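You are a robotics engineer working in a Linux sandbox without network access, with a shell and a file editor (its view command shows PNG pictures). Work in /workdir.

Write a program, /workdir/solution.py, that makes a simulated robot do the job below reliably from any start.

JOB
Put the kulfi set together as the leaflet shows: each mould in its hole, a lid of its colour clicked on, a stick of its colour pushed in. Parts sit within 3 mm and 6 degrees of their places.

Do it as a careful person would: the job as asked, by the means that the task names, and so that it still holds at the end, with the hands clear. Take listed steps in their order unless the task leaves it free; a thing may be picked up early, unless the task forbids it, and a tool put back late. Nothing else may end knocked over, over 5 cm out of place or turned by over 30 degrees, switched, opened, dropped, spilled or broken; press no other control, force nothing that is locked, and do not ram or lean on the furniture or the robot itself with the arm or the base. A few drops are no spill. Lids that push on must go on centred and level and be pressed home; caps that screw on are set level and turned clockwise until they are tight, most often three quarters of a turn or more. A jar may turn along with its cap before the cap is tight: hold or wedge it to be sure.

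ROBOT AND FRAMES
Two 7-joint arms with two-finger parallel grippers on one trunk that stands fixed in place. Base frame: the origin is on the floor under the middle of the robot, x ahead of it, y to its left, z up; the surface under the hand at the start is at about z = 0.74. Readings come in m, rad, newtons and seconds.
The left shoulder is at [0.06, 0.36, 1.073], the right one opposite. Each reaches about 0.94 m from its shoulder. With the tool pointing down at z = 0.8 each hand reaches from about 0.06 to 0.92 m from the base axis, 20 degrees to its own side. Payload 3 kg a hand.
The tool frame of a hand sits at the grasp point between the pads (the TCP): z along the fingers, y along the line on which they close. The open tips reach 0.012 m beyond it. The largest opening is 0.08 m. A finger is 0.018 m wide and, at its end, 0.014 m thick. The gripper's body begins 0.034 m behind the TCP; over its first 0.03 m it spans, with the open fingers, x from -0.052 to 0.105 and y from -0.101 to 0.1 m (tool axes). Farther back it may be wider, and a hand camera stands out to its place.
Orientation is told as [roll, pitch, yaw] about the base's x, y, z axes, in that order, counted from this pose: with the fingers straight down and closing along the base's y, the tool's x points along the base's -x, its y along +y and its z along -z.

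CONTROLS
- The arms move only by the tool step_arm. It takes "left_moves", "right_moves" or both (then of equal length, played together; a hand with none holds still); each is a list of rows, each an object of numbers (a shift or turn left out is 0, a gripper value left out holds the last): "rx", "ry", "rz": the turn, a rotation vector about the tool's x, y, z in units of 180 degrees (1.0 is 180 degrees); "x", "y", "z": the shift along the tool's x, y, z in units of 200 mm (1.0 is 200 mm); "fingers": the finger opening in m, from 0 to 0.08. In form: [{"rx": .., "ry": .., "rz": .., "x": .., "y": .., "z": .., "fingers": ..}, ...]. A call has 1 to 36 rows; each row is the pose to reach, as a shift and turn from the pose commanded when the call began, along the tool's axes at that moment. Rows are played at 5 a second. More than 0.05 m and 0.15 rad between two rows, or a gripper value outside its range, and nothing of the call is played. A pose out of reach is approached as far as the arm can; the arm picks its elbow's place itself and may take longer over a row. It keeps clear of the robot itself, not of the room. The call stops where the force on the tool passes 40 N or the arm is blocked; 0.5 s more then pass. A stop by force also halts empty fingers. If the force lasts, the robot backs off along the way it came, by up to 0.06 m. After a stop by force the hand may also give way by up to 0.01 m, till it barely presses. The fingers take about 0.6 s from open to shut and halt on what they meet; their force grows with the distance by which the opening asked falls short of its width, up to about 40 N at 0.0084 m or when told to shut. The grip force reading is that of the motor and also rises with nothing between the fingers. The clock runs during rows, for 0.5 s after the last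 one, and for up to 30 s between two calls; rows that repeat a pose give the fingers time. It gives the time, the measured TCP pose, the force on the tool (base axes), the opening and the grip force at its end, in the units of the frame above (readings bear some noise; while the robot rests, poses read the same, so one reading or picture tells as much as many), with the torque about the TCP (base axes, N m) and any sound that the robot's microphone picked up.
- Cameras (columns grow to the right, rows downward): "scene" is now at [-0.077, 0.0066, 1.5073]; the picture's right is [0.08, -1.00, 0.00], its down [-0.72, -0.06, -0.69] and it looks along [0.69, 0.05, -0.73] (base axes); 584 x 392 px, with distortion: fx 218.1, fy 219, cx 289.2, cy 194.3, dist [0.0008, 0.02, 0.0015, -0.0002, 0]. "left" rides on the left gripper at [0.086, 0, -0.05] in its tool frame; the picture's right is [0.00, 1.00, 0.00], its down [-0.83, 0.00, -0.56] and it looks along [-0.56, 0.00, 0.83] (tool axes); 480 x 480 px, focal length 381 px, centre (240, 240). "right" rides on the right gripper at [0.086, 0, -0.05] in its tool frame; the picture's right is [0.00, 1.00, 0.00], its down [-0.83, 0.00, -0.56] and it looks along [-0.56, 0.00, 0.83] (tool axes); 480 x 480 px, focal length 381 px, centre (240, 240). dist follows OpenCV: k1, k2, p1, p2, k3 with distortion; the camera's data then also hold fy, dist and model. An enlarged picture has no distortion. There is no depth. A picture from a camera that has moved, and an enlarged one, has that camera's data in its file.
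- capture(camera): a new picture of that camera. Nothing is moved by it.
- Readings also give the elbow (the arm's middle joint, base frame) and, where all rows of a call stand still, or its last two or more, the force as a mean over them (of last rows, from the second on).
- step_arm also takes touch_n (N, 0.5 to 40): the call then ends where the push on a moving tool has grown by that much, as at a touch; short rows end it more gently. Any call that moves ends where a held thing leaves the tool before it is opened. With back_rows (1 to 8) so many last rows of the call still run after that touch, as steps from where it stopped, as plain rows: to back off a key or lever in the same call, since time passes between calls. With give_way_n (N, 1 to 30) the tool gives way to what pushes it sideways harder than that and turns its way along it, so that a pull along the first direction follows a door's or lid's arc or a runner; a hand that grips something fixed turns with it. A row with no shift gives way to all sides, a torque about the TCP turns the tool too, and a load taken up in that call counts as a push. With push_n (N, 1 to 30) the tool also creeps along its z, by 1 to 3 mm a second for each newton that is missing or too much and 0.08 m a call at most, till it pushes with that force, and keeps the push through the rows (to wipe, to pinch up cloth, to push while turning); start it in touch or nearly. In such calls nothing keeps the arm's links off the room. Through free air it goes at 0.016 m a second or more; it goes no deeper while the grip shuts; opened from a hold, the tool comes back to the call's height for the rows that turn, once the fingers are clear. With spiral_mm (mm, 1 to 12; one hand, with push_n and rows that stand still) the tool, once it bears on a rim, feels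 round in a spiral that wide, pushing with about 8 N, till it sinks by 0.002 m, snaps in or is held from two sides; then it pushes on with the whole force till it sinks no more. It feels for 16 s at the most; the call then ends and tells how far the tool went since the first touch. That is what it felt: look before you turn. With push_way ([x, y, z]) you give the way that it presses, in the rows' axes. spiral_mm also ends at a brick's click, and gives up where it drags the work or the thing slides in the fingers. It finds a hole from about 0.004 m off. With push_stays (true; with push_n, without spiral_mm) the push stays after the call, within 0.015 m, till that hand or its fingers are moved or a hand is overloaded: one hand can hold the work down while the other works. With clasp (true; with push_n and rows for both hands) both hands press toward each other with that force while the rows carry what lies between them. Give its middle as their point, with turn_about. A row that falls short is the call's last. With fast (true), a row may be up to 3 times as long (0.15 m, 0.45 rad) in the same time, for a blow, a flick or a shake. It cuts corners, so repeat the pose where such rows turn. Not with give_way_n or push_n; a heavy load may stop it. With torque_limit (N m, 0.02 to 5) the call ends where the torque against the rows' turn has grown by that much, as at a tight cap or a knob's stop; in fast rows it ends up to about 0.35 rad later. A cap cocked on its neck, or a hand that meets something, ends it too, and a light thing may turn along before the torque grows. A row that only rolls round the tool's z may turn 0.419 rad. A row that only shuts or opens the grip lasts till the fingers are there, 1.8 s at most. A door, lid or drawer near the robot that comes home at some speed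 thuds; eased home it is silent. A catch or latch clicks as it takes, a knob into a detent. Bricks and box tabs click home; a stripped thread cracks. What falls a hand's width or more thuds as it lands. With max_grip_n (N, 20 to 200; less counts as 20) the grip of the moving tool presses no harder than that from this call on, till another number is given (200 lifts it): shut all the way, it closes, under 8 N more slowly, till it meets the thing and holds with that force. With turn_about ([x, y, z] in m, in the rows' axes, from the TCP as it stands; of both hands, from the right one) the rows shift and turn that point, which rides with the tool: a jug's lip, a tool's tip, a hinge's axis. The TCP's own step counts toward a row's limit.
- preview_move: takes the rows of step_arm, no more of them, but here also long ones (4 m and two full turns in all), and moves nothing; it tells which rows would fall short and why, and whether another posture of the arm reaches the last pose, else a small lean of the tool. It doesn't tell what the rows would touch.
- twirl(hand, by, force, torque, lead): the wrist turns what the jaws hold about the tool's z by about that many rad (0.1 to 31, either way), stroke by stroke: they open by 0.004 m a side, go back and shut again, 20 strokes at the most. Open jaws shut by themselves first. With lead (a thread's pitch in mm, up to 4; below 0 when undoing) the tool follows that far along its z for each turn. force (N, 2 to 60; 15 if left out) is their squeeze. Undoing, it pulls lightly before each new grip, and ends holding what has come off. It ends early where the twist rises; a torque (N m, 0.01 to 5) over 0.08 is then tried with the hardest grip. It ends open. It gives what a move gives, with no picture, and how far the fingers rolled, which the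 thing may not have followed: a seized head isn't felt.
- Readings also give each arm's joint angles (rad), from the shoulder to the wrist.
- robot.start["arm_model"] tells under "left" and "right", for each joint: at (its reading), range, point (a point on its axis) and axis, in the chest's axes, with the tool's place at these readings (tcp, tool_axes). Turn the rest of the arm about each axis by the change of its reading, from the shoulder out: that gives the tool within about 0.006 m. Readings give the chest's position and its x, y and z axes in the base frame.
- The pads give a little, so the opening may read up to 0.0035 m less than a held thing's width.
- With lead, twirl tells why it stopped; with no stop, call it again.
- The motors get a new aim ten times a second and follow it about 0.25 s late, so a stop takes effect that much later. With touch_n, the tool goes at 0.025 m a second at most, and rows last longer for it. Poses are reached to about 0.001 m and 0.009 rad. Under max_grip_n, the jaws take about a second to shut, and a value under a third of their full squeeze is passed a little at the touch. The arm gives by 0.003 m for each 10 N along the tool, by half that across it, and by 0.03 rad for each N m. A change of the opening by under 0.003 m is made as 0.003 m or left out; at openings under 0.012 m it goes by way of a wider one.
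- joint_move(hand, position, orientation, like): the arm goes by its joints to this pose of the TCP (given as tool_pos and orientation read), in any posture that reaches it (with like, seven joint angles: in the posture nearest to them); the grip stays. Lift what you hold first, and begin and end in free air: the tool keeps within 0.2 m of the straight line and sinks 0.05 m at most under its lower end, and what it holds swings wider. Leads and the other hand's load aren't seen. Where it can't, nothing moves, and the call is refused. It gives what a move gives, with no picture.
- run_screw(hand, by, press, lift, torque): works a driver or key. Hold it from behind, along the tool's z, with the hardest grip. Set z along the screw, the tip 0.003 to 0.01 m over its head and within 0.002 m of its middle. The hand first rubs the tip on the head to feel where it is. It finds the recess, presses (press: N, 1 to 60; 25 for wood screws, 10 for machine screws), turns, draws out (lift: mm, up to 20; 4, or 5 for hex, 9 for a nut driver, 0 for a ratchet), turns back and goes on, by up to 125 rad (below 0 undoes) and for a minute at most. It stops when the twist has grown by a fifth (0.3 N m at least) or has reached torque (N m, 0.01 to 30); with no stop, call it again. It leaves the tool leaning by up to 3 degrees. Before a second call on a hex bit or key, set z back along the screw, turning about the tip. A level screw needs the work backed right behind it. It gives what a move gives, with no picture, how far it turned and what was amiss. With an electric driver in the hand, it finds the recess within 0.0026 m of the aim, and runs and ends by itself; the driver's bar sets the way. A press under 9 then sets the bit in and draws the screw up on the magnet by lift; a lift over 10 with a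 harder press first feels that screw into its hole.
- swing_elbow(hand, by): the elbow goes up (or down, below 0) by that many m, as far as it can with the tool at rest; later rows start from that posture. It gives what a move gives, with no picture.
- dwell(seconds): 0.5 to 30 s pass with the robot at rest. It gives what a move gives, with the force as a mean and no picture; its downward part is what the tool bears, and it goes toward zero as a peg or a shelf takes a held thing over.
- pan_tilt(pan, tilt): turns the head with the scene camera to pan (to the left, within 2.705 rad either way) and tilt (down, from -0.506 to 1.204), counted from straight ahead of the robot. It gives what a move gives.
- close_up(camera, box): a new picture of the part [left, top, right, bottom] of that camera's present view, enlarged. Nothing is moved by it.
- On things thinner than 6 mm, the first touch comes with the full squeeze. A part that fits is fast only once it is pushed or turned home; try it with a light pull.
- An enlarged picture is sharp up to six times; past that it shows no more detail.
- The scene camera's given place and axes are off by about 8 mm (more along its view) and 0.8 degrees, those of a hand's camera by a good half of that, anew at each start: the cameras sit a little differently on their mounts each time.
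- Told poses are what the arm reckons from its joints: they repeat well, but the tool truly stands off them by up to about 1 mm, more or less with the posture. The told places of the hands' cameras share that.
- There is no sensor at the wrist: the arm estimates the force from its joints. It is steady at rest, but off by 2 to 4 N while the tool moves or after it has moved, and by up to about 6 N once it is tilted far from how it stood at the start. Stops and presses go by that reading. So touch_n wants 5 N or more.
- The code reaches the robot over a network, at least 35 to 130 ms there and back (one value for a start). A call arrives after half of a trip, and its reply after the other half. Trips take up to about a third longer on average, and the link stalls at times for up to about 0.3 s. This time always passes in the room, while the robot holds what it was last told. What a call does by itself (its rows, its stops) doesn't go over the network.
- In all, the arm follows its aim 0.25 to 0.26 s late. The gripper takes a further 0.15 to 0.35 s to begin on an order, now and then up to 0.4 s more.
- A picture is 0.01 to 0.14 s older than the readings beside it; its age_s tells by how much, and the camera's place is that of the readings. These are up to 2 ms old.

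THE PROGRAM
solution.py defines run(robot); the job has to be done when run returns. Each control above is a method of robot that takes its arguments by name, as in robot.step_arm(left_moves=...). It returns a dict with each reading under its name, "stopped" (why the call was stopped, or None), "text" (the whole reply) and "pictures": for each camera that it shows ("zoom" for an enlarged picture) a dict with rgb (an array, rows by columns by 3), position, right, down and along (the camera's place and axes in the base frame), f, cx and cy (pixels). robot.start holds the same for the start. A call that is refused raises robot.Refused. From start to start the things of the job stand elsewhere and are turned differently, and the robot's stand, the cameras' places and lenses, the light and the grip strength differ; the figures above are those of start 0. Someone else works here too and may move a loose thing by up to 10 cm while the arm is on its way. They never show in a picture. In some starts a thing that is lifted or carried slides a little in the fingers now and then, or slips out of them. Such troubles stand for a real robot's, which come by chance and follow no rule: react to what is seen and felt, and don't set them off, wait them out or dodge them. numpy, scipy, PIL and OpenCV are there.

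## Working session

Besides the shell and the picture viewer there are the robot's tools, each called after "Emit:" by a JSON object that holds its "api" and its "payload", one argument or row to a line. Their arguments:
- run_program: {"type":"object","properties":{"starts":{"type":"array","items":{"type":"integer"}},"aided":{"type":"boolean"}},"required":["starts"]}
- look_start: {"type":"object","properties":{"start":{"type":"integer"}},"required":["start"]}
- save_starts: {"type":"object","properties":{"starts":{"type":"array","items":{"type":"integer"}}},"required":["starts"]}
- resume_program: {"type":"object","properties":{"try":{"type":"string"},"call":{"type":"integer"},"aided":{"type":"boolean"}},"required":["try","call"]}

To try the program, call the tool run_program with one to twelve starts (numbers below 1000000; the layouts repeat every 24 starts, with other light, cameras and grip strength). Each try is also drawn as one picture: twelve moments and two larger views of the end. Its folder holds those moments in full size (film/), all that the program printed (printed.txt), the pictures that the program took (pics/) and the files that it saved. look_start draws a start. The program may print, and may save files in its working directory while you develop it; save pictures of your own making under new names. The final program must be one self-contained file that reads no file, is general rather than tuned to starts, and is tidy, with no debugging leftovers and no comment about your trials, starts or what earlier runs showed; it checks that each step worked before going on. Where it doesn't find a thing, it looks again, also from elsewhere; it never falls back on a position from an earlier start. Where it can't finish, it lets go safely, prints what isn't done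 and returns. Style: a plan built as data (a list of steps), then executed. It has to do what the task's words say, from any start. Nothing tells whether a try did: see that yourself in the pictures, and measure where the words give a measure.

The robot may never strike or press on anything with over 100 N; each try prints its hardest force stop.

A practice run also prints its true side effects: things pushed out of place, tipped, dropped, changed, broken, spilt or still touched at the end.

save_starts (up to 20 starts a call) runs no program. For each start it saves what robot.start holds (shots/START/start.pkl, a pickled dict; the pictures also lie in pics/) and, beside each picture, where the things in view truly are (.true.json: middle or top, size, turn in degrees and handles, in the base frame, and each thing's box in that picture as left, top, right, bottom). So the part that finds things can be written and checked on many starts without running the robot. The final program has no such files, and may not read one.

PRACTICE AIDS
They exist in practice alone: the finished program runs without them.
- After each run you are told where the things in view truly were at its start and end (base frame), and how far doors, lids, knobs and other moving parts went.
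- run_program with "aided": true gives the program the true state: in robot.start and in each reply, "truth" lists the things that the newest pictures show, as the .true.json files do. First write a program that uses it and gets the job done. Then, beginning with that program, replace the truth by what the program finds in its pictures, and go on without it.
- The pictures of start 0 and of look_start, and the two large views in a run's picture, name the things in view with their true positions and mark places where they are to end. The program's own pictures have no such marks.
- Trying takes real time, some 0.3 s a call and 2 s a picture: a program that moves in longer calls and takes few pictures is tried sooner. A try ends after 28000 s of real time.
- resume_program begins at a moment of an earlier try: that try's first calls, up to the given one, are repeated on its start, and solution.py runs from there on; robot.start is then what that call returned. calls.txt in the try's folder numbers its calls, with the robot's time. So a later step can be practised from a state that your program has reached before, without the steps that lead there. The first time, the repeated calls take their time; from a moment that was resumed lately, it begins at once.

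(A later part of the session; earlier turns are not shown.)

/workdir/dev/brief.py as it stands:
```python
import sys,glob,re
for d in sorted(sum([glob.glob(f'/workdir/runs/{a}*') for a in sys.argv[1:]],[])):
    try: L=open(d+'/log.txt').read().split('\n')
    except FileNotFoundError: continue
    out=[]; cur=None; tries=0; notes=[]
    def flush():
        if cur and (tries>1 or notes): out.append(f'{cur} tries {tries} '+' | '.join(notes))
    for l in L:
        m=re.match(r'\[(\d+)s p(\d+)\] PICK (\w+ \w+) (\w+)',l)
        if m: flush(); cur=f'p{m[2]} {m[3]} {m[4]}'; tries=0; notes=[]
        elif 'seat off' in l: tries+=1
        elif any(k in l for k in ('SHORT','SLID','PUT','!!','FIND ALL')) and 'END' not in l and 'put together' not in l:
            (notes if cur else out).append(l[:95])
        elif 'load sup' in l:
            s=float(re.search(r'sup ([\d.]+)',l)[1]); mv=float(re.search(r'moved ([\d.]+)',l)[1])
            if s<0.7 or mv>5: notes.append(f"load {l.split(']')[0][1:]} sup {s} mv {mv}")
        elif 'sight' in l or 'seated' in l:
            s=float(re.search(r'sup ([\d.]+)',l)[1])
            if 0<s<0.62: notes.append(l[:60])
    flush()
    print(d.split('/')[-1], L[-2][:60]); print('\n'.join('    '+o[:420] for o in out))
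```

```bash
cd /workdir; cat src/c_arms.py; python dev/brief.py 035_start83 | tail -n +17 | cut -c1-1500 | head -40
```

```text
# ---------------------------------------------------------------- the arms

DOWN = np.diag([-1.0, 1.0, -1.0])   # the tool's axes with the fingers straight down
WRIST_BACK, WRIST_ASIDE, ARM_LENGTH = 0.207, 0.088, 0.719
WRIST_RADIUS = 0.070                # of its housing, with some to spare
ROLL_RANGE = 2.865                  # of the wrist, either way from its middle
TOUCH = 7.0                         # N
MOST_CALLS = 12                     # that one move may take


def tool_axes(yaw, tilt=0.0, roll=0.0):
    """The fingers point down, tilted toward the heading `yaw`; the camera trails behind them."""
    angles = np.stack(np.broadcast_arrays(yaw, -np.asarray(tilt), roll), -1)
    turns = Rotation.from_euler("ZYX", angles.reshape(-1, 3)).as_matrix()
    return turns.reshape(*angles.shape, 3) @ DOWN


def finger_cloud(opening):
    boxes = [lattice((-0.0095, 0.0095), (0.0, 0.0145), (-0.007, 0.012)),
             lattice((-0.0105, 0.0105), (0.018, 0.018), (-0.016, -0.016)),
             lattice((-0.0105, 0.0105), (0.016, 0.026), (-0.034, -0.026))]
    finger = np.vstack(boxes) + [0, opening / 2, 0]
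    return np.vstack([finger, finger * [1, -1, 1]])


BODY_CLOUD = np.vstack([
    lattice((-0.021, 0.021), (-0.102, 0.102), (-0.034, -0.034)),
    *[lattice((x, x), (-0.102, 0.102), (z, z)) for x in (-0.032, 0.032) for z in (-0.06, -0.09)],
    lattice((-0.052, -0.030), (-0.018, 0.018), (-0.044, -0.044)),
    lattice((-0.052, -0.052), (-0.018, 0.018), (-0.086, -0.055)),
    lattice((0.032, 0.096), (-0.016, 0.016), (-0.047, -0.047)),
    lattice((0.108, 0.108), (-0.016, 0.016), (-0.088, -0.058)),
    circle(0.048, -0.11, 20), circle(0.06, -0.16, 20), circle(0.06, -0.22, 20)])


def subdivided(poses, step):
    """The straight lines through the poses in short steps, without the first pose."""
    line = []
    for start, end in zip(poses, poses[1:]):
        twist = start.turn_to(end)
        count = int(max(length(end.at - start.at) / step, length(twist) / 0.14)) + 1
        line += [Pose(start.at + (end.at - start.at) * share, start.axes @ turn(twist * share))
                 for share in np.arange(1, count + 1) / count]
    return line


class Hand:
    def __init__(self, robot, side):
        self.robot, self.side = robot, side
        self.sign = 1 if side == "left" else -1
        self.shoulder = np.array([0.06, 0.36 * self.sign, 1.073])
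        self.mount = np.zeros(6)
        self.load = None   # the part that it holds, in the tool's axes
        self.grasp = None   # by which it was taken
        self.heard = ""
        self.setbacks = []   # the poses at which a step went wrong
        self.bias = Pose(np.zeros(3), np.eye(3))   # from the pose that is read to that of the last picture
        self._read(robot.start)

    def _read(self, reply):
        axes = Rotation.from_euler("xyz", reply[f"{self.side}_orientation"]).as_matrix() @ DOWN
        self.reading = Pose(np.array(reply[f"{self.side}_tool_pos"], float), axes)
        self.pose = Pose(self.reading.at + self.bias.at, self.bias.axes @ axes)
        self.gap = reply[f"{self.side}_finger_gap"]
        self.joints = reply[f"{self.side}_joint angles"]

    def _play(self, rows, **options):
        return self._note(self.robot.step_arm(**{f"{self.side}_moves": rows}, **options))

    def _note(self, reply):
        self._read(reply)
        self.heard += str(reply.get("heard") or "")
        if self.load and abs(self.gap - self.grasp.width) > 0.007:
            name, self.load = self.load.name, None
            raise Moved(f"the {name} slipped out of the fingers")
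        return reply["stopped"]

    @property
    def held(self):
        return self.pose.to_base(self.load)

    def look(self, scene):
        picture = self.robot.capture(camera=self.side)["pictures"][self.side]
        view = View(picture, self.mount, self.gap, scene, self.load)
        self.pose = view.tool
        self.bias = Pose(self.pose.at - self.reading.at, self.pose.axes @ self.reading.axes.T)
        return view

    def measure_load(self, view):
        """Measures how the part sits in the fingers, also after it has slid or turned there.

        How far a slim part is from the camera shows poorly, so at first it may only slide along its axis.
        """
        held, across = self.held, self.pose.axes[:, 1]
        frame = np.array([np.cross(across, held.axis), across, held.axis]).T
        pivot = (self.pose.at - held.foot) @ held.axis
        for ahead in (0.005,) if held.kind == "lid" else (0.0, 0.005):
            slack = [ahead, 0.002, 0.005, 0.03, 0.2, 0]
            guesses = []
            for slide, angle in itertools.product((0, 0.005, 0.010), np.linspace(-0.4, 0.4, 5)):
                axes = turn(across * angle) @ held.axes
                guesses.append(replace(held, foot=held.at(pivot) - slide * UP - pivot * axes[:, 2], axes=axes))
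            stayed = fit([held], [view], slack, (0.002, 0.0015, 0.001, 0.001), frame, pivot)[0]
            moved = fit(guesses, [view], slack, (0.008, 0.006, 0.003, 0.0015, 0.001), frame, pivot)
            best = max([stayed] + moved, key=lambda guess: snugness(guess, [view]) + 0.03 * (guess is stayed))
            if best.support > SURE:
                self.load, view.held = self.pose.to_tool(best), best
                return
        raise Trouble(f"the {held.name} does not show in the fingers")

    def spare_reach(self, at, axes):
        along = axes[..., 2]
        wrist = at - WRIST_BACK * along - self.shoulder
        ahead = np.sum(wrist * along, -1)
        return ARM_LENGTH - np.hypot(ahead, length(wrist - ahead[..., None] * along) - WRIST_ASIDE)

    def wrist(self, at, axes):
        """Points along the wrist's hinge, whose housing stands out toward the other arm."""
        along = axes[..., 2]
        knuckle = at - WRIST_BACK * along
        hinge = unit(np.cross(along, unit((self.shoulder - knuckle) * [1, 1, 0]) + 0.5 * UP))
        middle = knuckle + WRIST_ASIDE * np.cross(hinge, along)
        return np.stack([middle - self.sign * inward * hinge for inward in (-0.01, 0.035, 0.08)], -2)

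    def room(self, at, axes, things):
        """How far the gripper's body and the wrist are from the things and from the table."""
        body = at[..., None, :] + BODY_CLOUD @ np.swapaxes(axes, -1, -2)
        least = [np.minimum(clearance(points, things, radius + 0.03), points[..., 2] - TABLE).min(-1) - radius
                 for points, radius in ((body, 0.002), (self.wrist(at, axes), WRIST_RADIUS))]
        return np.minimum(*least)

    def in_reach(self, pose):
        """The pose, drawn toward the shoulder as far as the arm needs."""
        while self.spare_reach(pose.at, pose.axes) < 0.012:
            pose = pose.shifted(0.005 * unit(self.shoulder - pose.at) * [1, 1, 0])
        return pose

    @property
    def winding(self):
        """How far the upper arm has turned about itself."""
        return abs(self.joints[2])

    def unwind(self):
        """Brings the elbow back over the line from the shoulder to the hand, which points down in free air."""
        swung = -self.sign * bearing(self.pose.at - self.shoulder)
        self._note(self.robot.joint_move(hand=self.side, position=self.pose.at.tolist(), orientation=[0, 0, 0],
                                         like=[swung, -0.2, 0, 2.3, 0, 1.0, swung]))

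    def easy_yaw(self, at):
        """The yaw in the middle of the wrist's range."""
        return bearing(at - self.shoulder) - self.sign * np.pi / 4

    def fingers(self, opening, force=200):
        self._play([{"fingers": opening}], max_grip_n=force)

    def follow(self, poses, step=0.045, fingers=None, **options):
        """Moves in straight lines through the poses; tells why it stopped, or None."""
        self.heard = ""
        for _ in range(MOST_CALLS):
            line = subdivided([self.pose] + poses, step)
            count = next((k for k, pose in enumerate(line[:36]) if length(self.pose.turn_to(pose)) > 2.8), 36)
            rows, poses = [], line[count:]
            for pose in line[:count]:
                values = np.r_[(pose.at - self.pose.at) @ self.pose.axes / 0.2, self.pose.turn_to(pose) / np.pi]
                rows.append(dict(zip(("x", "y", "z", "rx", "ry", "rz"), values.tolist())))
                if fingers is not None:
                    rows[-1]["fingers"] = fingers
            stopped = self._play(rows, **options)
            if stopped or not poses:
                return stopped
        return "does not follow"

    def go(self, poses, **options):
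        """Follows the poses and makes sure that the last is reached."""
        goal = poses[-1]
        for _ in range(3):
            stopped = self.follow(poses, **options)
            if stopped:
                raise Moved(f"the {self.side} hand {stopped}")
            if length(goal.at - self.pose.at) < 0.004 and length(self.pose.turn_to(goal)) < 0.015:
                return
            poses = [goal]
        if length(goal.at - self.pose.at) > 0.008:
            raise Trouble(f"the {self.side} hand fell short of its goal")

    def lower(self, goal):
        """Feels its way down to the goal, and stays just clear of what it meets there."""
        if length((goal.at - self.pose.at)[:2]) > 0.006:
            self.go([goal.at_height(self.pose.at[2])])
        if self.follow([goal], touch_n=TOUCH):
            if self.pose.at[2] - goal.at[2] > 0.003:
                raise Moved(f"the {self.side} hand met something on its way down")
            self.follow([self.pose.shifted(0.001 * UP)])

    def over(self, pose, floor):
        """The pose, raised till the hand and its load are above the floor."""
        cloud = np.vstack([finger_cloud(0.08), BODY_CLOUD, *(pieces(self.load) if self.load else [])])
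        wrist = self.wrist(pose.at, pose.axes)[:, 2] - WRIST_RADIUS
        return pose.shifted(UP * max(0, floor - min(pose.at[2] + (cloud @ pose.axes[2]).min(), wrist.min())))

    def travel(self, goal, things, fingers=None):
        """Rises above the things, goes across and comes down at the goal."""
        floor = floor_over(things)
        ends, turning = [], []
        for pose in (self.pose, goal):
            yaw, pitch, roll = Rotation.from_matrix(pose.axes @ DOWN).as_euler("ZYX")
            at, easy = self.over(pose, floor).at, self.easy_yaw(pose.at)
            out = (at - self.shoulder) * [1, 1, 0]
            ends.append(np.r_[at, easy + wrap(yaw - easy), -pitch, roll])
            turning.append(np.r_[at - unit(out) * max(0, length(out) - 0.73), ends[-1][3], 0, 0])
        for marks in (ends, [ends[0], *turning, ends[1]]):   # straight, or by where it turns freely
            line = []
            for start, end in zip(marks, marks[1:]):
                count = int(max(length(end[:3] - start[:3]) / 0.04, length(end[3:] - start[3:]) / 0.13)) + 1
                line += [self.over(Pose(mark[:3], tool_axes(*mark[3:])), floor)
                         for mark in np.linspace(start, end, count + 1)[bool(line):]]
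            at, axes = np.array([pose.at for pose in line]), np.array([pose.axes for pose in line])
            ease = np.minimum(self.spare_reach(at, axes), self.room(at, axes, things))
            if ease.min() > min(0.02, ease[0], ease[-1]) - 0.002:
                break
        self.go([line[0]] + line + [line[-1], goal], fingers=fingers)

    def placing(self, goal, axes):
        """The pose, turned little from `axes`, that brings the load to the goal."""
        axes = swing(axes @ self.load.axis, goal.axis) @ axes
        return Pose(goal.foot - axes @ self.load.foot, axes)


    p362 pink lid left tries 0 [1652s p367] !! fit the pink lid: the pink mould is not where it was | [1691s p379] FIND ALL | [1725s p387] !! fit the pink lid: the pink mould is not where it was | [1762s p399] FIND ALL | load 1809s p407 sup 0.59 mv 6.3 | [1809s p407] !! fit the pink lid: the pink mould is not where it was | [1848s p419] FIND ALL | [1869s p425]    seated sup 0.58 [ 2.  -2.8  1.1] lean 2.7 | load 1869s p42
```

```bash
cd /workdir; grep -n "" runs/035_start83/log.txt | sed -n '/1619s/,$p' | cut -c1-220 | head -120; cat runs/035_start83/printed.txt | tail -30
```

```text
306:[1619s p362] !! SEARCH ('lid', 'pink') ('sup 0.96 lean 14', array([686.9, -26.3, 829.6]), '', None)
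307:[1619s p362]    found; weak [('wood rack', 0.66)] missing [] home 9
308:[1619s p362] PICK pink lid left cost 0.88 w 50 at [688.7 -25.  820.9] lean 14 yaw -144 tilt -3
309:[1628s p362]    unwind right [-2.442, 1.213, 2.276, 2.484, -0.805, 1.662, 0.215]
310:[1640s p363]    sight pink lid sup 0.76 shift [-2.   1.3  0.8] 
311:[1643s p364]    sight pink lid sup 0.87 shift [ 0.4  0.3 -0.2] 
312:[1646s p365]    sight pink lid sup 0.92 shift [ 0.  -0.3 -0.2] 
313:[1649s p366]    load sup 0.73 moved 0.2 foot [ 0.9 -0.1 12.4] axis [-10.8   1. ] 
314:[1649s p366]  INSERT cost 0.10 [694.5 -20.1 820. ] yaw -140 tilt 11
315:[1652s p367]    load sup 0.73 moved 0.1 foot [ 1.  -0.1 12.3] axis [-10.9   1. ] 
316:[1652s p367] !! fit the pink lid: the pink mould is not where it was
317:[1691s p379] FIND ALL
318:[1711s p385]    seated sup 0.92 [ 1.  -0.2 -0.7] lean 0.7
319:[1711s p385]    seated sup 0.97 [ 0.9 -0.7 -0.2] lean 0.9
320:[1711s p385]    seated sup 0.98 [ 1.4  0.4 -0.2] lean 0.5
321:[1711s p385]    seated sup 0.99 [ 1.3 -0.3 -0.4] lean 0.2
322:[1711s p385]    seated sup 0.98 [ 0.5 -0.2 -0.3] lean 0.4
323:[1711s p385]    found; weak [('yellow stick', 0.64), ('purple stick', 0.66)] missing [] home 9
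324:[1711s p386]    load sup 0.71 moved 0.2 foot [ 1.2 -0.  12.2] axis [-11.4   0.9] 
325:[1711s p386]  INSERT cost 0.16 [694.3 -20.1 820. ] yaw 40 tilt 12
326:[1725s p387]    load sup 0.71 moved 0.1 foot [ 1.1  0.  12.3] axis [-11.4   0.8] 
327:[1725s p387] !! fit the pink lid: the pink mould is not where it was
328:[1762s p399] FIND ALL
329:[1774s p400]    unwind right [-1.18, -0.752, 0.508, 2.546, 0.356, 1.299, -0.892]
330:[1792s p405]    seated sup 0.93 [ 0.6 -0.1 -0.4] lean 0.6
331:[1792s p405]    seated sup 0.90 [ 0.7 -0.6 -0.2] lean 0.4
332:[1792s p405]    seated sup 0.97 [ 1.3  0.4 -0.3] lean 0.2
333:[1792s p405]    seated sup 0.96 [ 1.4 -0.  -0.5] lean 0.1
334:[1792s p405]    seated sup 0.98 [ 0.8 -0.  -0.7] lean 0.4
335:[1792s p405]    found; weak [('wood rack', 0.61), ('yellow stick', 0.68)] missing [] home 9
336:[1792s p406]    load sup 0.70 moved 0.1 foot [ 1.2  0.  12.2] axis [-11.6   0.8] 
337:[1792s p406]  INSERT cost 0.60 [694.5 -20.1 820. ] yaw -130 tilt 12
338:[1809s p407]    load sup 0.59 moved 6.3 foot [ 7.  0. 10.] axis [-45.    0.6] 
339:[1809s p407] !! fit the pink lid: the pink mould is not where it was
340:[1848s p419] FIND ALL
341:[1869s p425]    seated sup 0.95 [ 0.9  0.7 -0.6] lean 0.2
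342:[1869s p425]    seated sup 0.58 [ 2.  -2.8  1.1] lean 2.7
343:[1869s p425]    seated sup 0.98 [ 0.3  0.2 -0.2] lean 0.3
344:[1869s p425]    seated sup 0.99 [ 0.1  0.6 -0.5] lean 0.2
345:[1869s p425]    seated sup 0.97 [-0.2  0.5 -0.5] lean 0.3
346:[1869s p425]    found; weak [('wood rack', 0.56), ('green stick', 0.66)] missing [] home 9
347:[1869s p426]    load sup 0.57 moved 3.0 foot [9.1 0.  7.8] axis [-43.4   1.1] 
348:[1869s p426]  PUT cost 1.72 [ 578.6 -198.5  748.4] lean 20 yaw -30 tilt 29
349:[1884s p427]    load sup 0.57 moved 0.7 foot [ 8.8 -0.1  8.4] axis [-44.8   0.8] 
350:[1890s p427]    stop touch 7.0 heard None z 0.8225 F [0.5, 2.5, 1.3] gap 0.048
351:[1890s p427] !! fit the pink lid: the left hand met something on its way down
352:[1933s p439] FIND ALL
353:[1953s p445]    seated sup 0.96 [ 0.9  0.6 -1. ] lean 0.3
354:[1953s p445]    seated sup 0.58 [ 1.8 -2.9  1.1] lean 3.0
355:[1953s p445]    seated sup 0.98 [ 0.3  0.1 -0.4] lean 1.0
356:[1953s p445]    seated sup 0.99 [ 0.6  0.5 -0.9] lean 0.6
357:[1953s p445]    seated sup 0.98 [ 0.1 -0.  -0.9] lean 0.4
358:[1953s p445]    found; weak [('wood rack', 0.6)] missing [] home 9
359:[1953s p446]    load sup 0.58 moved 0.7 foot [8.4 0.2 7.9] axis [-43.    1.2] 
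360:[1953s p446]  PUT cost 1.71 [ 578.4 -201.1  748.4] lean 20 yaw 20 tilt 29
361:[1964s p446]    unwind right [-2.492, 1.15, 2.278, 2.489, -0.768, 1.604, 0.169]
362:[1976s p447]    load sup 0.56 moved 1.9 foot [6.7 0.2 8.7] axis [-43.3   0.8] 
363:[1982s p447]    stop touch 7.0 heard None z 0.8223 F [-1.1, 1.5, 1.4] gap 0.048
364:[1982s p447] !! fit the pink lid: the left hand met something on its way down
365:[2018s p459] FIND ALL
366:[2038s p465]    seated sup 0.93 [ 0.8  0.5 -0.5] lean 0.7
367:[2038s p465]    seated sup 0.56 [ 2.1 -2.8  1.2] lean 3.5
368:[2038s p465]    seated sup 0.98 [ 0.5  0.3 -0.2] lean 0.3
369:[2038s p465]    seated sup 0.99 [ 0.1  0.2 -0.4] lean 0.3
370:[2038s p465]    seated sup 0.98 [-0.3  0.6 -0.5] lean 0.4
371:[2038s p465]    found; weak [('wood rack', 0.53)] missing [] home 9
372:[2038s p466]    load sup 0.56 moved 2.0 foot [8.5 0.1 7.9] axis [-43.1   1.1] 
373:[2038s p466]  PUT cost 1.92 [578.9 442.  748.4] lean 20 yaw -40 tilt 29
374:[2052s p467]    load sup 0.57 moved 1.5 foot [ 7.1 -0.2  8.5] axis [-43.4   0.2] 
375:[2058s p467]    stop touch 7.0 heard None z 0.8223 F [0.3, 1.7, 0.4] gap 0.048
376:[2058s p467] !! fit the pink lid: the left hand met something on its way down
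377:[2094s p479] FIND ALL
378:[2106s p480]    unwind right [-1.133, -0.735, 0.471, 2.543, 0.325, 1.286, -0.864]
379:[2125s p485]    seated sup 0.87 [ 0.8  0.7 -0.7] lean 0.4
380:[2125s p485]    seated sup 0.66 [ 2.3 -2.8  0.5] lean 3.2
381:[2125s p485]    seated sup 0.97 [ 0.3  0.3 -0.3] lean 0.4
382:[2125s p485]    seated sup 0.95 [ 0.6  0.6 -0.7] lean 0.5
383:[2125s p485]    seated sup 0.98 [-0.1  0.3 -0.9] lean 0.5
384:[2125s p485]    found; weak [('wood rack', 0.56)] missing [] home 9
385:[2125s p486]    load sup 0.56 moved 1.6 foot [8.5 0.  7.8] axis [-43.2   0.9] 
386:[2125s p486]  PUT cost 1.97 [581.3 363.1 748.4] lean 20 yaw -90 tilt 29
387:[2140s p487]    load sup 0.60 moved 0.9 foot [ 8.  -0.3  8.5] axis [-44.4  -0.2] 
388:[2146s p487]    stop touch 7.0 heard None z 0.8225 F [0.7, 1.4, 1.7] gap 0.048
389:[2146s p487] !! fit the pink lid: the left hand met something on its way down
390:[2166s p493]    unwind left [-0.845, 0.126, 0.637, 2.131, -0.096, 0.911, -0.15]
391:[2184s p499] FIND ALL
392:[2205s p505]    seated sup 0.94 [ 0.8  0.6 -0.5] lean 0.6
393:[2205s p505]    seated sup 0.60 [ 2.  -3.   1.3] lean 3.3
394:[2205s p505]    seated sup 0.98 [ 0.3  0.2 -0.1] lean 0.1
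395:[2205s p505]    seated sup 0.99 [-0.1  0.1 -0.4] lean 0.4
396:[2205s p505]    seated sup 0.98 [-0.3  0.6 -0.4] lean 0.3
397:[2205s p505]    found; weak [('wood rack', 0.6), ('yellow stick', 0.69)] missing [] home 9
398:[2205s p506]    load sup 0.57 moved 1.0 foot [ 8.8 -0.1  7.9] axis [-43.7   0.9] 
399:[2205s p506]  PUT cost 2.04 [578.3 439.5 748.4] lean 20 yaw 10 tilt 30
400:[2219s p507]    load sup 0.52 moved 0.9 foot [ 8.2 -0.   8.6] axis [-45.1   0.7] 
401:[2225s p507]    stop touch 7.0 heard None z 0.8226 F [0.5, 2.7, 1.3] gap 0.048
402:[2225s p507] !! fit the pink lid: the left hand met something on its way down
403:[2245s p513]    unwind left [0.627, 0.155, -0.866, 2.131, 0.147, 0.92, -0.326]
404:[2271s p519] FIND ALL
405:[2282s p520]    unwind right [-1.096, -0.726, 0.447, 2.541, 0.295, 1.286, -0.838]
406:[2300s p525]    seated sup 0.86 [ 0.8  0.5 -0.3] lean 1.0
407:[2300s p525]    seated sup 0.58 [ 2.  -2.7  1.5] lean 3.4
408:[2300s p525]    seated sup 0.98 [0.3 0.4 0.2] lean 0.4
409:[2300s p525]    seated sup 0.95 [ 0.1  0.5 -0.3] lean 0.3
410:[2300s p525]    seated sup 0.98 [-0.6  0.4 -0.5] lean 0.8
411:[2300s p525]    found; weak [('wood rack', 0.53)] missing [] home 9
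412:[2300s p526]    load sup 0.58 moved 0.6 foot [8.  0.  8.1] axis [-43.    0.9] 
413:[2300s p526]  PUT cost 1.99 [ 578.3 -199.5  748.4] lean 20 yaw -10 tilt 29
414:[2317s p527]    load sup 0.54 moved 0.6 foot [ 8.1 -0.1  8.6] axis [-44.7   0.7] 
415:[2323s p527]    stop touch 7.0 heard None z 0.8224 F [0.3, 1.8, 1.5] gap 0.0477
416:[2323s p527] !! fit the pink lid: the left hand met something on its way down
417:[2358s p539] FIND ALL
418:[2379s p545]    seated sup 0.93 [ 1.   0.6 -0.8] lean 0.8
419:[2379s p545]    seated sup 0.58 [ 2.  -2.9  1.3] lean 3.1
420:[2379s p545]    seated sup 0.98 [ 0.5  0.1 -0.4] lean 0.6
421:[2379s p545]    seated sup 0.99 [ 0.6  0.4 -0.7] lean 0.5
422:[2379s p545]    seated sup 0.98 [-0.3  0.4 -0.6] lean 0.5
423:[2379s p545]    found; weak [('wood rack', 0.57)] missing [] home 9
424:[2379s p546]    load sup 0.56 moved 0.6 foot [8.3 0.1 8. ] axis [-43.3   1.1] 
425:[2379s p546]  PUT cost 2.06 [579.7 437.3 748.4] lean 20 yaw 60 tilt 29
[4323s p997] !! Not done: fit the green lid; fit the yellow lid; fit the pink lid; fit the blue lid; check the
[4323s p997] !! END cpu 637 home 8
```

View /workdir/runs/035_start83/film.png

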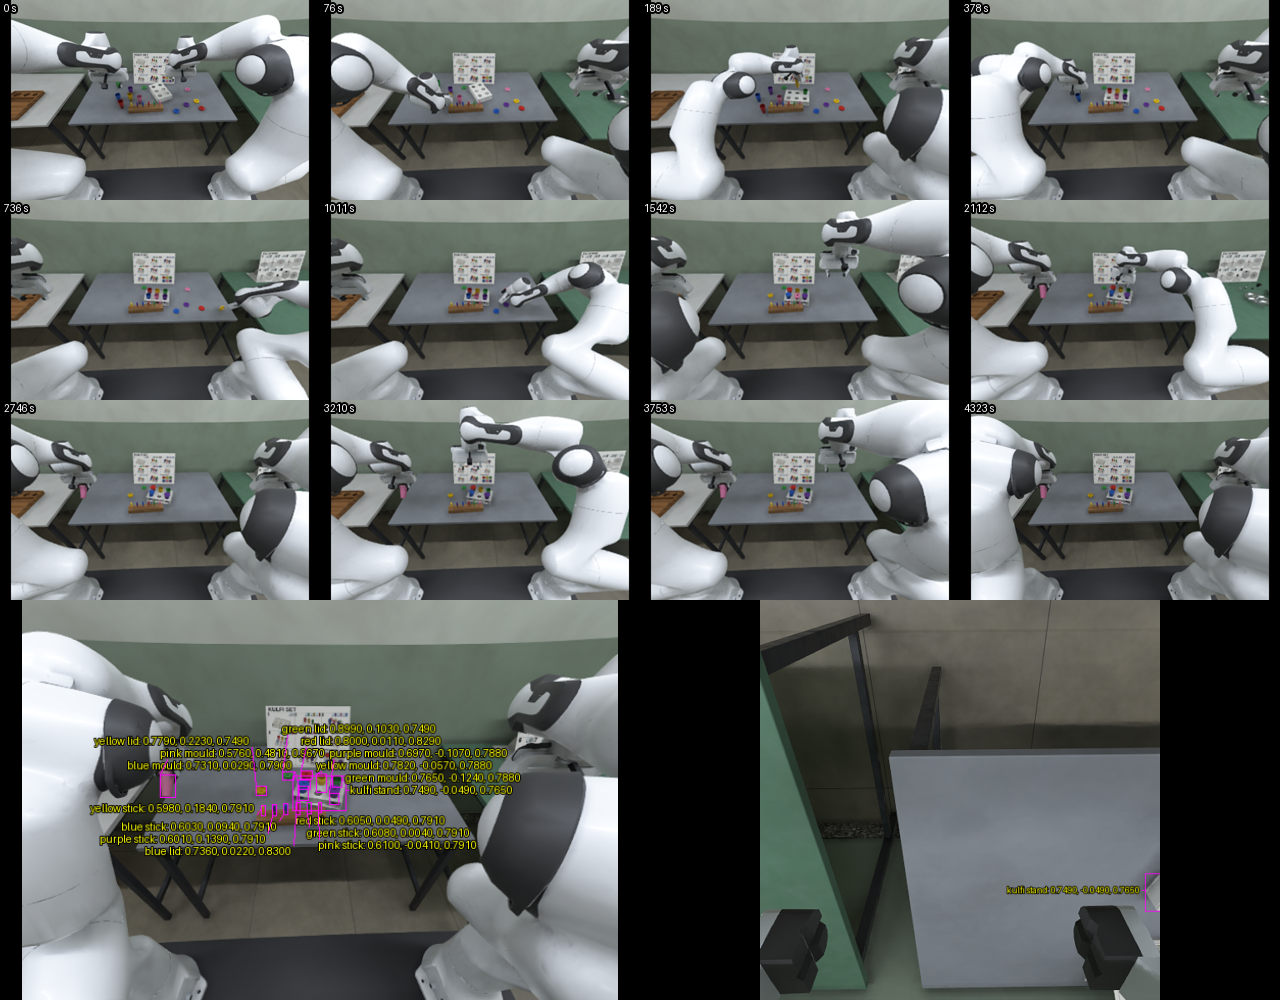

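```bash
cd /workdir; grep -n "" runs/035_start83/log.txt | sed -n '1,85p' | cut -c1-220; echo ...; grep -n "" runs/035_start83/log.txt | sed -n '280,306p' | cut -c1-220; cat dev/lib2.py; cat dev/tail.py
```

```text
1:[85s p24] FIND ALL
2:[85s p24]    found; weak [('wood rack', 0.66)] missing [] home 0
3:[85s p24] LEARNT ['red', 'yellow', 'green', 'blue', 'pink', 'purple'] [[-2.3, -0.9, 4.6, -12.1, -1.4, 3.8], [3.5, -1.9, 0.4, -1.5, 1.9, 13.5]]
4:[85s p24]    sup [0.95, 0.66, 0.0, 0.89, 0.9, 0.97, 0.9, 0.89, 0.86, 0.95, 0.92, 0.92, 0.97, 0.97, 0.94, 0.88, 0.79, 0.73, 0.82, 0.78, 0.88]
5:[85s p24] STAND [803.5 -54.2 740. ] -157 shift [-75.  30.   0.] twist 60 []
6:[103s p24]    unwind left [0.021, -0.73, -0.48, 2.531, -0.328, 1.299, -0.255]
7:[110s p25]    sight white stand sup 0.92 shift [-0.1  0.4 -0.4] err[ 0.4 -2.8 -0.4]
8:[113s p26]    sight white stand sup 0.88 shift [ 0.2 -0.1  0.2] err[ 0.6 -2.9 -0.2]
9:[121s p26]    stop touch 7.0 heard None z 0.7890 F [-1.7, 0.0, -2.2] gap 0.0336
10:[124s p27]    sight white stand sup 0.92 shift [ 0.1 -0.8 -0.3] err[ 0.8 -2.  -0.3]
11:[124s p27] PICK green mould left cost 0.54 w 42 at [911.8 354.  740. ] lean 0 yaw 0 tilt 25
12:[139s p28]    sight green mould sup 0.96 shift [-2.1 -1.  -1. ] err[-2.3 -1.9 -1. ]
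13:[145s p29]    sight green mould sup 0.97 shift [-0.4 -0.3 -0.1] err[-2.6 -2.3 -1.1]
14:[147s p30]    sight green mould sup 0.94 shift [-0.4  0.1 -0.2] err[-3.  -2.2 -1.2]
15:[150s p31]    load sup 0.92 moved 0.4 foot [30.5  0.5 66. ] axis [-23.9  -0.5] err[-3.6 -1.7 -1.5]
16:[150s p31]  INSERT cost 0.37 [754.8 -98.8 748. ] yaw -60 tilt 25
17:[155s p32]    load sup 0.92 moved 0.0 foot [30.5  0.5 66. ] axis [-23.9  -0.5] err[-2.7  0.2 -1. ]
18:[155s p32]    seat off [-0.   0.  -0.8] 
19:[164s p33]    stop touch 7.0 heard None z 0.8203 F [-0.1, 1.2, -1.0] gap 0.0397
20:[164s p33]    servo hover [-0.1 -0.1  0.3] end [ 0.2 -0.1]
21:[166s p33]    stop touch 10 heard None z 0.8203 F [0.8, 1.6, -0.5] gap 0.0397
22:[168s p34]    seated sup 0.96 [ 0.4  0.2 -0. ] lean 0.3
23:[168s p34] PICK yellow mould left cost 0.06 w 42 at [719.1 211.4 740. ] lean 0 yaw -50 tilt 10
24:[172s p35]    sight yellow mould sup 0.96 shift [-1.6  0.2 -0.1] err[-2.5 -0.5 -0.1]
25:[176s p36]    sight yellow mould sup 0.97 shift [-0.5  0.1 -0. ] err[-2.9 -0.3 -0.2]
26:[178s p37]    sight yellow mould sup 0.95 shift [-0.   0.2  0.2] err[-2.9 -0.1  0. ]
27:[181s p38]    load sup 0.94 moved 0.5 foot [12.5  0.2 71.9] axis [-9.9 -0.1] err[-2.3  0.4 -0.9]
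28:[181s p38]  INSERT cost 0.06 [760.1 -26.8 748. ] yaw -60 tilt 10
29:[186s p39]    load sup 0.94 moved 0.0 foot [12.5  0.2 71.9] axis [-9.9 -0. ] err[-1.8  0.2 -1. ]
30:[186s p39]    seat off [0.  0.  0.1] 
31:[195s p40]    stop touch 7.0 heard None z 0.8207 F [-0.1, 0.5, 0.1] gap 0.0387
32:[195s p40]    servo hover [-0.1 -0.8  0.5] end [ 0.3 -0.3]
33:[197s p40]    stop touch 10 heard None z 0.8207 F [-1.5, 0.8, -0.3] gap 0.0387
34:[199s p41]    seated sup 0.96 [-0.2  0.2 -0.9] lean 0.2
35:[199s p41] PICK red mould left cost 0.02 w 42 at [635.  275.4 740. ] lean 0 yaw -50 tilt 5
36:[204s p42] !! fit the red mould: the red mould is not where it was
37:[241s p54] FIND ALL
38:[252s p55]    unwind right [-1.056, -0.712, 0.412, 2.545, 0.276, 1.272, -0.819]
39:[271s p60]    seated sup 0.00 [0. 0. 0.] lean 0.0
40:[271s p60]    seated sup 0.98 [ 0.4  1.  -0.7] lean 0.4
41:[271s p60]    seated sup 0.98 [ 1.1  0.2 -0.5] lean 0.2
42:[271s p60]    found; weak [('yellow stick', 0.59), ('purple stick', 0.69)] missing [] home 2
43:[271s p60] PICK red mould left cost 0.03 w 42 at [581.5 249.3 740. ] lean 0 yaw -100 tilt 5
44:[282s p61]    sight red mould sup 0.96 shift [-0.7 -0.1 -0.1] err[-1.2 -0.7 -0.1]
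45:[286s p62]    sight red mould sup 0.97 shift [0.5 0.8 0.3] err[-0.7  0.1  0.1]
46:[288s p63]    sight red mould sup 0.95 shift [0.1 0.4 0.5] err[-0.6  0.4  0.6]
47:[292s p64]    load sup 0.93 moved 0.8 foot [ 5.5 -0.3 71. ] axis [-4.4  0.3] err[-0.6  0.2  0. ]
48:[292s p64]  INSERT cost 0.01 [771.8  40.4 748. ] yaw -70 tilt 4
49:[297s p65]    load sup 0.93 moved 0.3 foot [ 5.4 -0.5 71.1] axis [-4.3  0.4] err[-1.3  0.9 -0.8]
50:[297s p65]    seat off [0.  0.  0.1] 
51:[306s p66]    stop touch 7.0 heard None z 0.8197 F [-0.9, 1.9, 0.6] gap 0.039
52:[306s p66]    servo hover [-0.4  0.3  0.6] end [0.7 0.1]
53:[308s p66]    stop touch 10 heard None z 0.8197 F [-0.9, 1.7, 1.7] gap 0.039
54:[310s p67]    seated sup 0.96 [ 0.3 -0.   0. ] lean 0.5
55:[310s p67] PICK purple mould left cost 0.00 w 42 at [806.1 218.9 740. ] lean 0 yaw -60 tilt -0
56:[313s p68]    sight purple mould sup 0.96 shift [-0.7  0.1 -0.7] err[-1.6 -0.9 -0.7]
57:[316s p69]    sight purple mould sup 0.96 shift [-0.2  0.7  0.5] err[-1.8 -0.2 -0.2]
58:[318s p70]    sight purple mould sup 0.94 shift [-0.1 -0.   0.1] err[-1.9 -0.3 -0.1]
59:[322s p71]    load sup 0.93 moved 1.1 foot [ 0.6 -0.3 73.1] axis [0.4 0.4] err[-1.7  0.6  0.2]
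60:[322s p71]  INSERT cost 0.00 [682.9 -87.8 748. ] yaw -60 tilt -0
61:[327s p72]    load sup 0.93 moved 0.0 foot [ 0.5 -0.4 73.1] axis [0.4 0.3] err[-2.1 -0.   0.1]
62:[327s p72]    seat off [ 0.   0.  -0.3] 
63:[336s p73]    stop touch 7.0 heard None z 0.8219 F [-0.5, 0.4, -0.6] gap 0.0397
64:[336s p73]    servo hover [0.8 0.3 0.1] end [ 0.3 -0.1]
65:[338s p73]    stop touch 10 heard None z 0.8220 F [-0.8, 0.1, 0.3] gap 0.0397
66:[340s p74]    seated sup 0.96 [ 0.1  0.  -0.1] lean 0.2
67:[340s p74] PICK pink mould left cost 0.15 w 42 at [686.7 127.7 740. ] lean 0 yaw -140 tilt 5
68:[343s p75]    sight pink mould sup 0.96 shift [-0.1 -0.5 -0.1] err[-1.3 -0.8 -0.1]
69:[347s p76]    sight pink mould sup 0.97 shift [0.4 0.5 0.2] err[-0.9 -0.4  0.1]
70:[349s p77]    sight pink mould sup 0.95 shift [0.5 0.3 0.2] err[-0.4 -0.1  0.3]
71:[353s p78]    load sup 0.93 moved 0.4 foot [ 6.2 -0.1 71.5] axis [-4.6  0.2] err[ 0.3 -0.6  0.1]
72:[353s p78]  INSERT cost 0.02 [691.5 -18.9 748. ] yaw -50 tilt 5
73:[359s p79]    load sup 0.93 moved 0.2 foot [ 6.  -0.2 71.5] axis [-4.5  0.2] err[-2.7  0.1 -0.2]
74:[359s p79]    seat off [-0.   0.   0.1] 
75:[368s p80]    stop touch 7.0 heard None z 0.8200 F [-1.3, 1.0, 0.0] gap 0.0394
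76:[368s p80]    servo hover [-0.1 -0.5 -0.5] end [0.8 0.1]
77:[369s p80]    stop touch 10 heard None z 0.8200 F [-1.0, 1.6, 0.5] gap 0.0394
78:[372s p81]    seated sup 0.96 [ 0.   0.3 -0.4] lean 0.3
79:[372s p81] PICK blue mould left cost 0.02 w 42 at [715.6 313.7 740. ] lean 0 yaw 0 tilt -0
80:[375s p82]    sight blue mould sup 0.96 shift [-1.2 -0.5 -0.2] err[-2.7 -0.8 -0.2]
81:[378s p83]    sight blue mould sup 0.97 shift [-0.4 -0.4  0.4] err[-3.  -1.2  0.2]
82:[381s p84]    sight blue mould sup 0.95 shift [-0.3  0.3 -0.1] err[-3.4 -0.8  0.1]
83:[384s p85]    load sup 0.93 moved 0.4 foot [ 0.9 -0.  73. ] axis [-0.1  0.1] err[-3.3 -0.5  0. ]
84:[384s p85]  INSERT cost 0.00 [699.5  50.7 748. ] yaw -60 tilt 0
85:[389s p86]    load sup 0.93 moved 0.1 foot [ 0.8 -0.  73.1] axis [0.  0.1] err[-1.9  0.5  0.2]
...
280:[1406s p316] FIND ALL
281:[1430s p322]    seated sup 0.91 [ 0.8 -0.  -0.6] lean 0.5
282:[1430s p322]    seated sup 0.04 [ 0.  -0.3  0.3] lean 0.1
283:[1430s p322]    seated sup 0.91 [ 1.2  0.1 -0.1] lean 1.3
284:[1430s p322]    seated sup 0.96 [ 1.4  0.3 -0.5] lean 0.7
285:[1430s p322]    seated sup 0.97 [-0.2 -0.6 -0.4] lean 0.8
286:[1430s p322]    seated sup 0.98 [ 0.2 -0.3 -0.7] lean 0.8
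287:[1440s p322]    unwind right [-2.457, 1.18, 2.272, 2.48, -0.785, 1.639, 0.197]
288:[1464s p328] !! SEARCH ('lid', 'yellow') ('sup 0.96 lean 178', array([728.5,   9.2, 797.9]), 'err[-1.5 -0.8 -1.1]', 180)
289:[1464s p328]    found; weak [('wood rack', 0.67)] missing [] home 10
290:[1464s p328] PICK yellow lid left cost 1.02 w 11 at [728.2   9.3 806.9] lean 178 yaw -150 tilt -0
291:[1478s p329]    sight yellow lid sup 0.90 shift [0.7 0.4 1.1] err[-0.8 -0.4  0. ]
292:[1481s p330]    sight yellow lid sup 0.90 shift [0. 0. 0.] err[-0.8 -0.4  0. ]
293:[1483s p331]    sight yellow lid sup 0.90 shift [0. 0. 0.] err[-0.8 -0.4  0. ]
294:[1490s p332]    load sup 0.92 moved 2.7 foot [-2.4  0.5  6.9] axis [-2.9  1.2] err[-1.4 -2.3 -1.2]
295:[1490s p332] !!  LET GO yellow lid
296:[1503s p332]    stop touch 7.0 heard None z 0.7644 F [-1.7, 2.8, 1.8] gap 0.015
297:[1506s p332] !! fit the yellow lid: the yellow lid had to be left in the open
298:[1542s p344] FIND ALL
299:[1563s p350]    seated sup 0.92 [ 0.8 -0.2 -0.6] lean 0.5
300:[1563s p350]    seated sup 0.05 [-0.1 -0.4  0.3] lean 0.0
301:[1563s p350]    seated sup 0.96 [ 0.9 -0.6 -0.4] lean 0.7
302:[1563s p350]    seated sup 0.97 [ 1.4  0.3 -0.4] lean 0.3
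303:[1563s p350]    seated sup 0.44 [-3.  -3.   0.6] lean 0.7
304:[1563s p350]    seated sup 0.98 [ 0.8 -0.3 -0.6] lean 0.3
305:[1591s p356] !! SEARCH ('lid', 'yellow') ('sup 0.98 lean 178', array([777.3, 221.4, 748.3]), 'err[-1.7 -1.6 -0.7]', 180)
306:[1619s p362] !! SEARCH ('lid', 'pink') ('sup 0.96 lean 14', array([686.9, -26.3, 829.6]), '', None)
# offline dry run of the planning on the things of earlier runs
exec(open('/workdir/dev/lib.py').read())
class FakeRobot:
    start={f'{s}_{k}':v for s,y in(('left',.5),('right',-.5)) for k,v in(('orientation',[0,0,0]),('tool_pos',[.4,y,1.1]),('finger_gap',.08),('joint angles',[0]*7))}
    class Refused(Exception): pass
class Dry(Job):
    def pick(s,g):
        s.log.append(f'pick {g.load.name} {g.cost:.1f}'+('b' if g.width<0.02 and g.load.kind=='lid' else '')); g.hand.load=g.load; g.hand.grasp=g; g.hand.pose=g.pose; s.parts.pop(g.load.key)
    def put_down(s,t):
        s.log.append(f'PUT {t.cost:.1f}'); t.grasp.hand.load=None; s.parts[t.goal.key]=settled(t.goal)
    def insert(s,t):
        s.log.append(f'ins {t.cost:.1f}'); t.grasp.hand.load=None; s.parts[t.goal.key]=s.seat(t.goal.key); s.home.add(t.goal.key)
    def travel(s,*a): raise StopIteration
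def setup(d):
    T=[Thing(**t) for t in pickle.load(open(d+'/things.pkl','rb'))]
    j=Dry(FakeRobot()); j.log=[]; j.stand,j.rack,j.leaflet=T[:3]; j.parts={t.key:t for t in T[3:]}; j.colours=['red','yellow','green','blue','pink','purple']
    r=Run(os.path.basename(d)); M=r.mounts(); n0=next(e['n'] for e in r.V if np.any(e['mount']))
    far=[r.view(e['n'],M[e['side']]) for e in r.V[:n0]]; j.spots=find_spots([v for v in far if v.at[2]>1.19],j.things())
    return j
_psg=plan_stand_grasp
def plan_stand_grasp(stand,shift,twist,hands,things):
    r=_psg(stand,shift,twist,hands,things); LAST[:]=[shift,twist]; return r
LAST=[]
def dry(j):
    for step in make_plan(j.colours)[:-1]:
        try: step.action(j,*step.part)
        except StopIteration:
            j.set_stand(replace(j.stand,foot=j.stand.foot+LAST[0],axes=turn(UP*LAST[1])@j.stand.axes)); j.face_stand(); j.log.append('STAND')
        except Trouble as t: j.log.append('!!!!'+str(t)); break
    out=[]
    for k,l in enumerate(j.log):
        if l.startswith(('PUT','!!')): out.append(j.log[k-1]+' '+l)
        elif l=='STAND': out.append(l)
        elif l.startswith('ins') and max(float(l.split()[1]),float(j.log[k-1].split()[-1].strip('b')))>0.8: out.append(j.log[k-1]+' '+l)
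    return out
def seated(j,key,views):
    for view in views: view.scene=[j.stand]+[j.seat(o) for o in j.home|{key}]
    seat=j.seat(key); part=fit([seat],views,[0.002,0.002,0.002,0.02,0.02,0],(0.003,0.0015,0.001))[0]
    return part.support,length(part.foot-seat.foot)*1e3
def state(r,n):
    j=Job(FakeRobot()); T=list(r.things(n).values()); j.stand,j.rack,j.leaflet=T[:3]; j.parts={t.key:t for t in T[3:]}; j.colours=['red','yellow','green','blue','pink','purple']
    j.home={k for k,t in j.parts.items() if length(t.foot-j.seat(k).foot)<0.003}; return j
def show(name,j,views):
    j.find_stand_again(views)
    print(name,'stand %.2f'%j.stand.support,' | '.join(kind+' '+' '.join(('%.2f'%seated(j,(kind,c),views)[0])+('' if (kind,c) in j.home else '*') for c in j.colours) for kind in KINDS[1:]),flush=True)
def ang(axes):
    y,p,r=Rotation.from_matrix(axes@DOWN).as_euler('ZYX',degrees=True); return f"yaw {y:.0f} tilt {-p:.0f}"
def tell(t): return t and f'{t.grasp.hand.side} cost {t.cost:.1f} (grasp {t.grasp.cost:.1f} m{t.grasp.margin} {ang(t.grasp.pose.axes)} z {t.grasp.pose.at[2]:.4f}) -> {t.goal.foot.round(3)} lean {np.degrees(t.goal.lean):.0f} {ang(t.axes)}'
def options(j,key):
    G=j.grasps(key,j.things(but=key)); t0=time.time()
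    print('  grasps',len(G),min([g.cost for g in G],default=None)); print('  direct',tell(best_transfer(G,j.seat(key),j.round_seat(key)))); print('  detour',tell(j.detour(key)),'%.1fs'%(time.time()-t0))
def full(run,n):
    r=Run(run); j=state(r,n); j.spots=setup(r.dir).spots; return r,j


# ================= dev logging (not in the final program)
import pickle, time, sys
np.set_printoptions(precision=1, suppress=True, linewidth=200)
_T = {}; _S = dict(clock=0, pic=0, depth=0); _VIEWS = []
import builtins
_LINES = []
def _log(*a): _LINES.append(" ".join(map(str, (f"[{_S['clock']:.0f}s p{_S['pic']}]", *a))))
def print(*a):
    _log('!!', *a)
    if a[0].startswith(('END', 'Not done')): builtins.print(_LINES[-1][:110])
def _true(thing):
    return _T.get("kulfi stand" if thing.kind == "stand" else thing.name)
def _err(thing):
    t = _true(thing)
    return "" if t is None else f"err{(thing.middle - t['centre']) * 1e3}"
class _Robot:
    def __init__(s, r): s.r = r; s.start = r.start; s.Refused = r.Refused
    def __getattr__(s, name):
        def call(**kw):
            o = getattr(s.r, name)(**kw)
            if 'clock' in o: _S['clock'] = o['clock']
            if name == 'capture':
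                _S['pic'] += 1; _T.clear()
                for t in o.get('truth') or []: _T[t['name']] = t
            if name == 'step_arm':
                side = 'left' if 'left_moves' in kw else 'right'
                for l in o['text'].split('\n'):
                    if 'out of reach' in l: _log('   SHORT', l[:4], l[l.find('('):], o[side + '_joint angles'], o[side + '_tool_pos'], o[side + '_orientation'])
                if (o['stopped'] or o.get('heard')):
                    st = (o['stopped'] or '')
                    st = 'touch' if 'as much as was asked' in st else st
                    _log('   stop', st, kw.get('touch_n'), 'heard', o.get('heard'), 'z %.4f' % o[side + '_tool_pos'][2], 'F', o[side + '_contact_force'], 'gap', o[side + '_finger_gap'])
            return o
        return call
def _wrap(cls, name, before=None, after=None):
    f = getattr(cls, name)
    def g(*a, **k):
        if before: before(*a, **k)
        r = f(*a, **k)
        if after: after(r, *a, **k)
        return r
    setattr(cls, name, g)
def _ang(axes):
    y, p, r = Rotation.from_matrix(axes @ DOWN).as_euler('ZYX', degrees=True); return f"yaw {y:.0f} tilt {-p:.0f}"
_wrap(Job, 'pick', before=lambda j, g: _log('PICK', g.load.name, g.hand.side, 'cost %.2f' % g.cost, 'w %.0f' % (g.width * 1e3), 'at', j.parts[g.load.key].foot * 1e3, 'lean %.0f' % np.degrees(j.parts[g.load.key].lean), _ang(g.pose.axes)))
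_wrap(Hand, 'unwind', before=lambda h: _log('   unwind', h.side, h.joints))
def _fo(r, h, poses, **k):
    if len(poses) == 3 and k.get('touch_n'): _log('   servo hover', (_S['from'] - poses[0].at) * 1e3, 'end', (h.pose.at - poses[2].at)[:2] * 1e3)
_wrap(Hand, 'follow', before=lambda h, *a, **k: _S.update({'from': h.pose.at}), after=_fo)
_wrap(Job, 'insert', before=lambda j, t: _log(' INSERT cost %.2f' % t.cost, t.goal.foot * 1e3, _ang(t.axes)))
_wrap(Job, 'put_down', before=lambda j, t: _log(' PUT cost %.2f' % t.cost, t.goal.foot * 1e3, 'lean %.0f' % np.degrees(t.goal.lean), _ang(t.axes)))
_wrap(Job, 'let_go', before=lambda j, h: print(' LET GO', h.load.name))
_wrap(Job, 'press_from_above', before=lambda j, p: print(' PRESS ABOVE', p.name, p.foot * 1e3))
_wrap(Bench, 'sight', after=lambda r, j, hand, thing, **k: _log('   sight', thing.name, 'sup %.2f' % r.support, 'shift', (r.foot - thing.foot) * 1e3, _err(r)))
def _ml(r, hand, view):
    d = (hand.load.foot - _S['load'].foot) * 1e3
    _log('   load sup %.2f' % hand.load.support, 'moved %.1f' % length(d), 'foot', hand.load.foot * 1e3, 'axis', np.degrees(hand.load.axis[:2]), _err(hand.held))
_wrap(Hand, 'measure_load', before=lambda hand, view: _S.update(load=hand.load), after=_ml)
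_wrap(Bench, 'measure_seat', after=lambda r, j, key, view: _log('   seat off', (r.foot - j.seat(key).foot) * 1e3, _err(r)[:0]))
_wrap(Bench, 'find_all', before=lambda j, v, *a: _log('FIND ALL'), after=lambda r, j, v, *a: _log('   found; weak', [(t.name, round(float(t.support), 2)) for t in [j.stand, j.rack] + j.loose(*KINDS) if t.support < 0.7], 'missing', j.missing(), 'home', len(j.home)))
def _se(r, j, key, v):
    p = j.parts.get(key); t = p and _true(p)
    print('SEARCH', key, p and ('sup %.2f lean %.0f' % (p.support, np.degrees(p.lean)), p.middle * 1e3, _err(p), t and t.get('tilt')))
_wrap(Bench, 'search', after=_se)
_fit = fit
def fit(things, views, slack, *a, **k):
    r = _fit(things, views, slack, *a, **k)
    if slack is IN_SEAT: _log('   seated sup %.2f' % r[0].support, (r[0].foot - things[0].foot) * 1e3, 'lean %.1f' % np.degrees(r[0].lean))
    return r
_plan_stand = plan_stand
def plan_stand(*a):
    r = _plan_stand(*a); _log('STAND', a[0].foot * 1e3, '%.0f' % np.degrees(a[0].yaw), 'shift', r[0] * 1e3, 'twist %.0f' % np.degrees(r[1]), [p.name for p in r[2]]); return r
_look = Hand.look
def _look2(hand, scene):
    v = _look(hand, scene); _VIEWS.append(dict(n=_S['pic'], side=hand.side, gap=hand.gap, mount=hand.mount.copy(), load=hand.load and vars(hand.load).copy(), truth=dict(_T), things=[vars(t).copy() for t in _S['job'].things()])); return v
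Hand.look = _look2
_make_plan = make_plan
def make_plan(colours):
    j = _S['job']
    _log('LEARNT', colours, [(h.mount * 1e3).round(1).tolist() for h in j.hands]); _log('   sup', [round(float(t.support), 2) for t in j.things()])
    pickle.dump([vars(t) for t in j.things()], open('things.pkl', 'wb'))
    return _make_plan(colours)
_wrap(Bench, '__init__', after=lambda r, j, robot: _S.update(job=j))
_run = run
def run(robot):
    t0 = time.process_time()
    try:
        _run(_Robot(robot))
    finally:
        pickle.dump(_VIEWS, open('views.pkl', 'wb')); print('END cpu %.0f' % (time.process_time() - t0), 'home', len(_S['job'].home))
        open('log.txt', 'w').write("\n".join(_LINES) + "\n")
```

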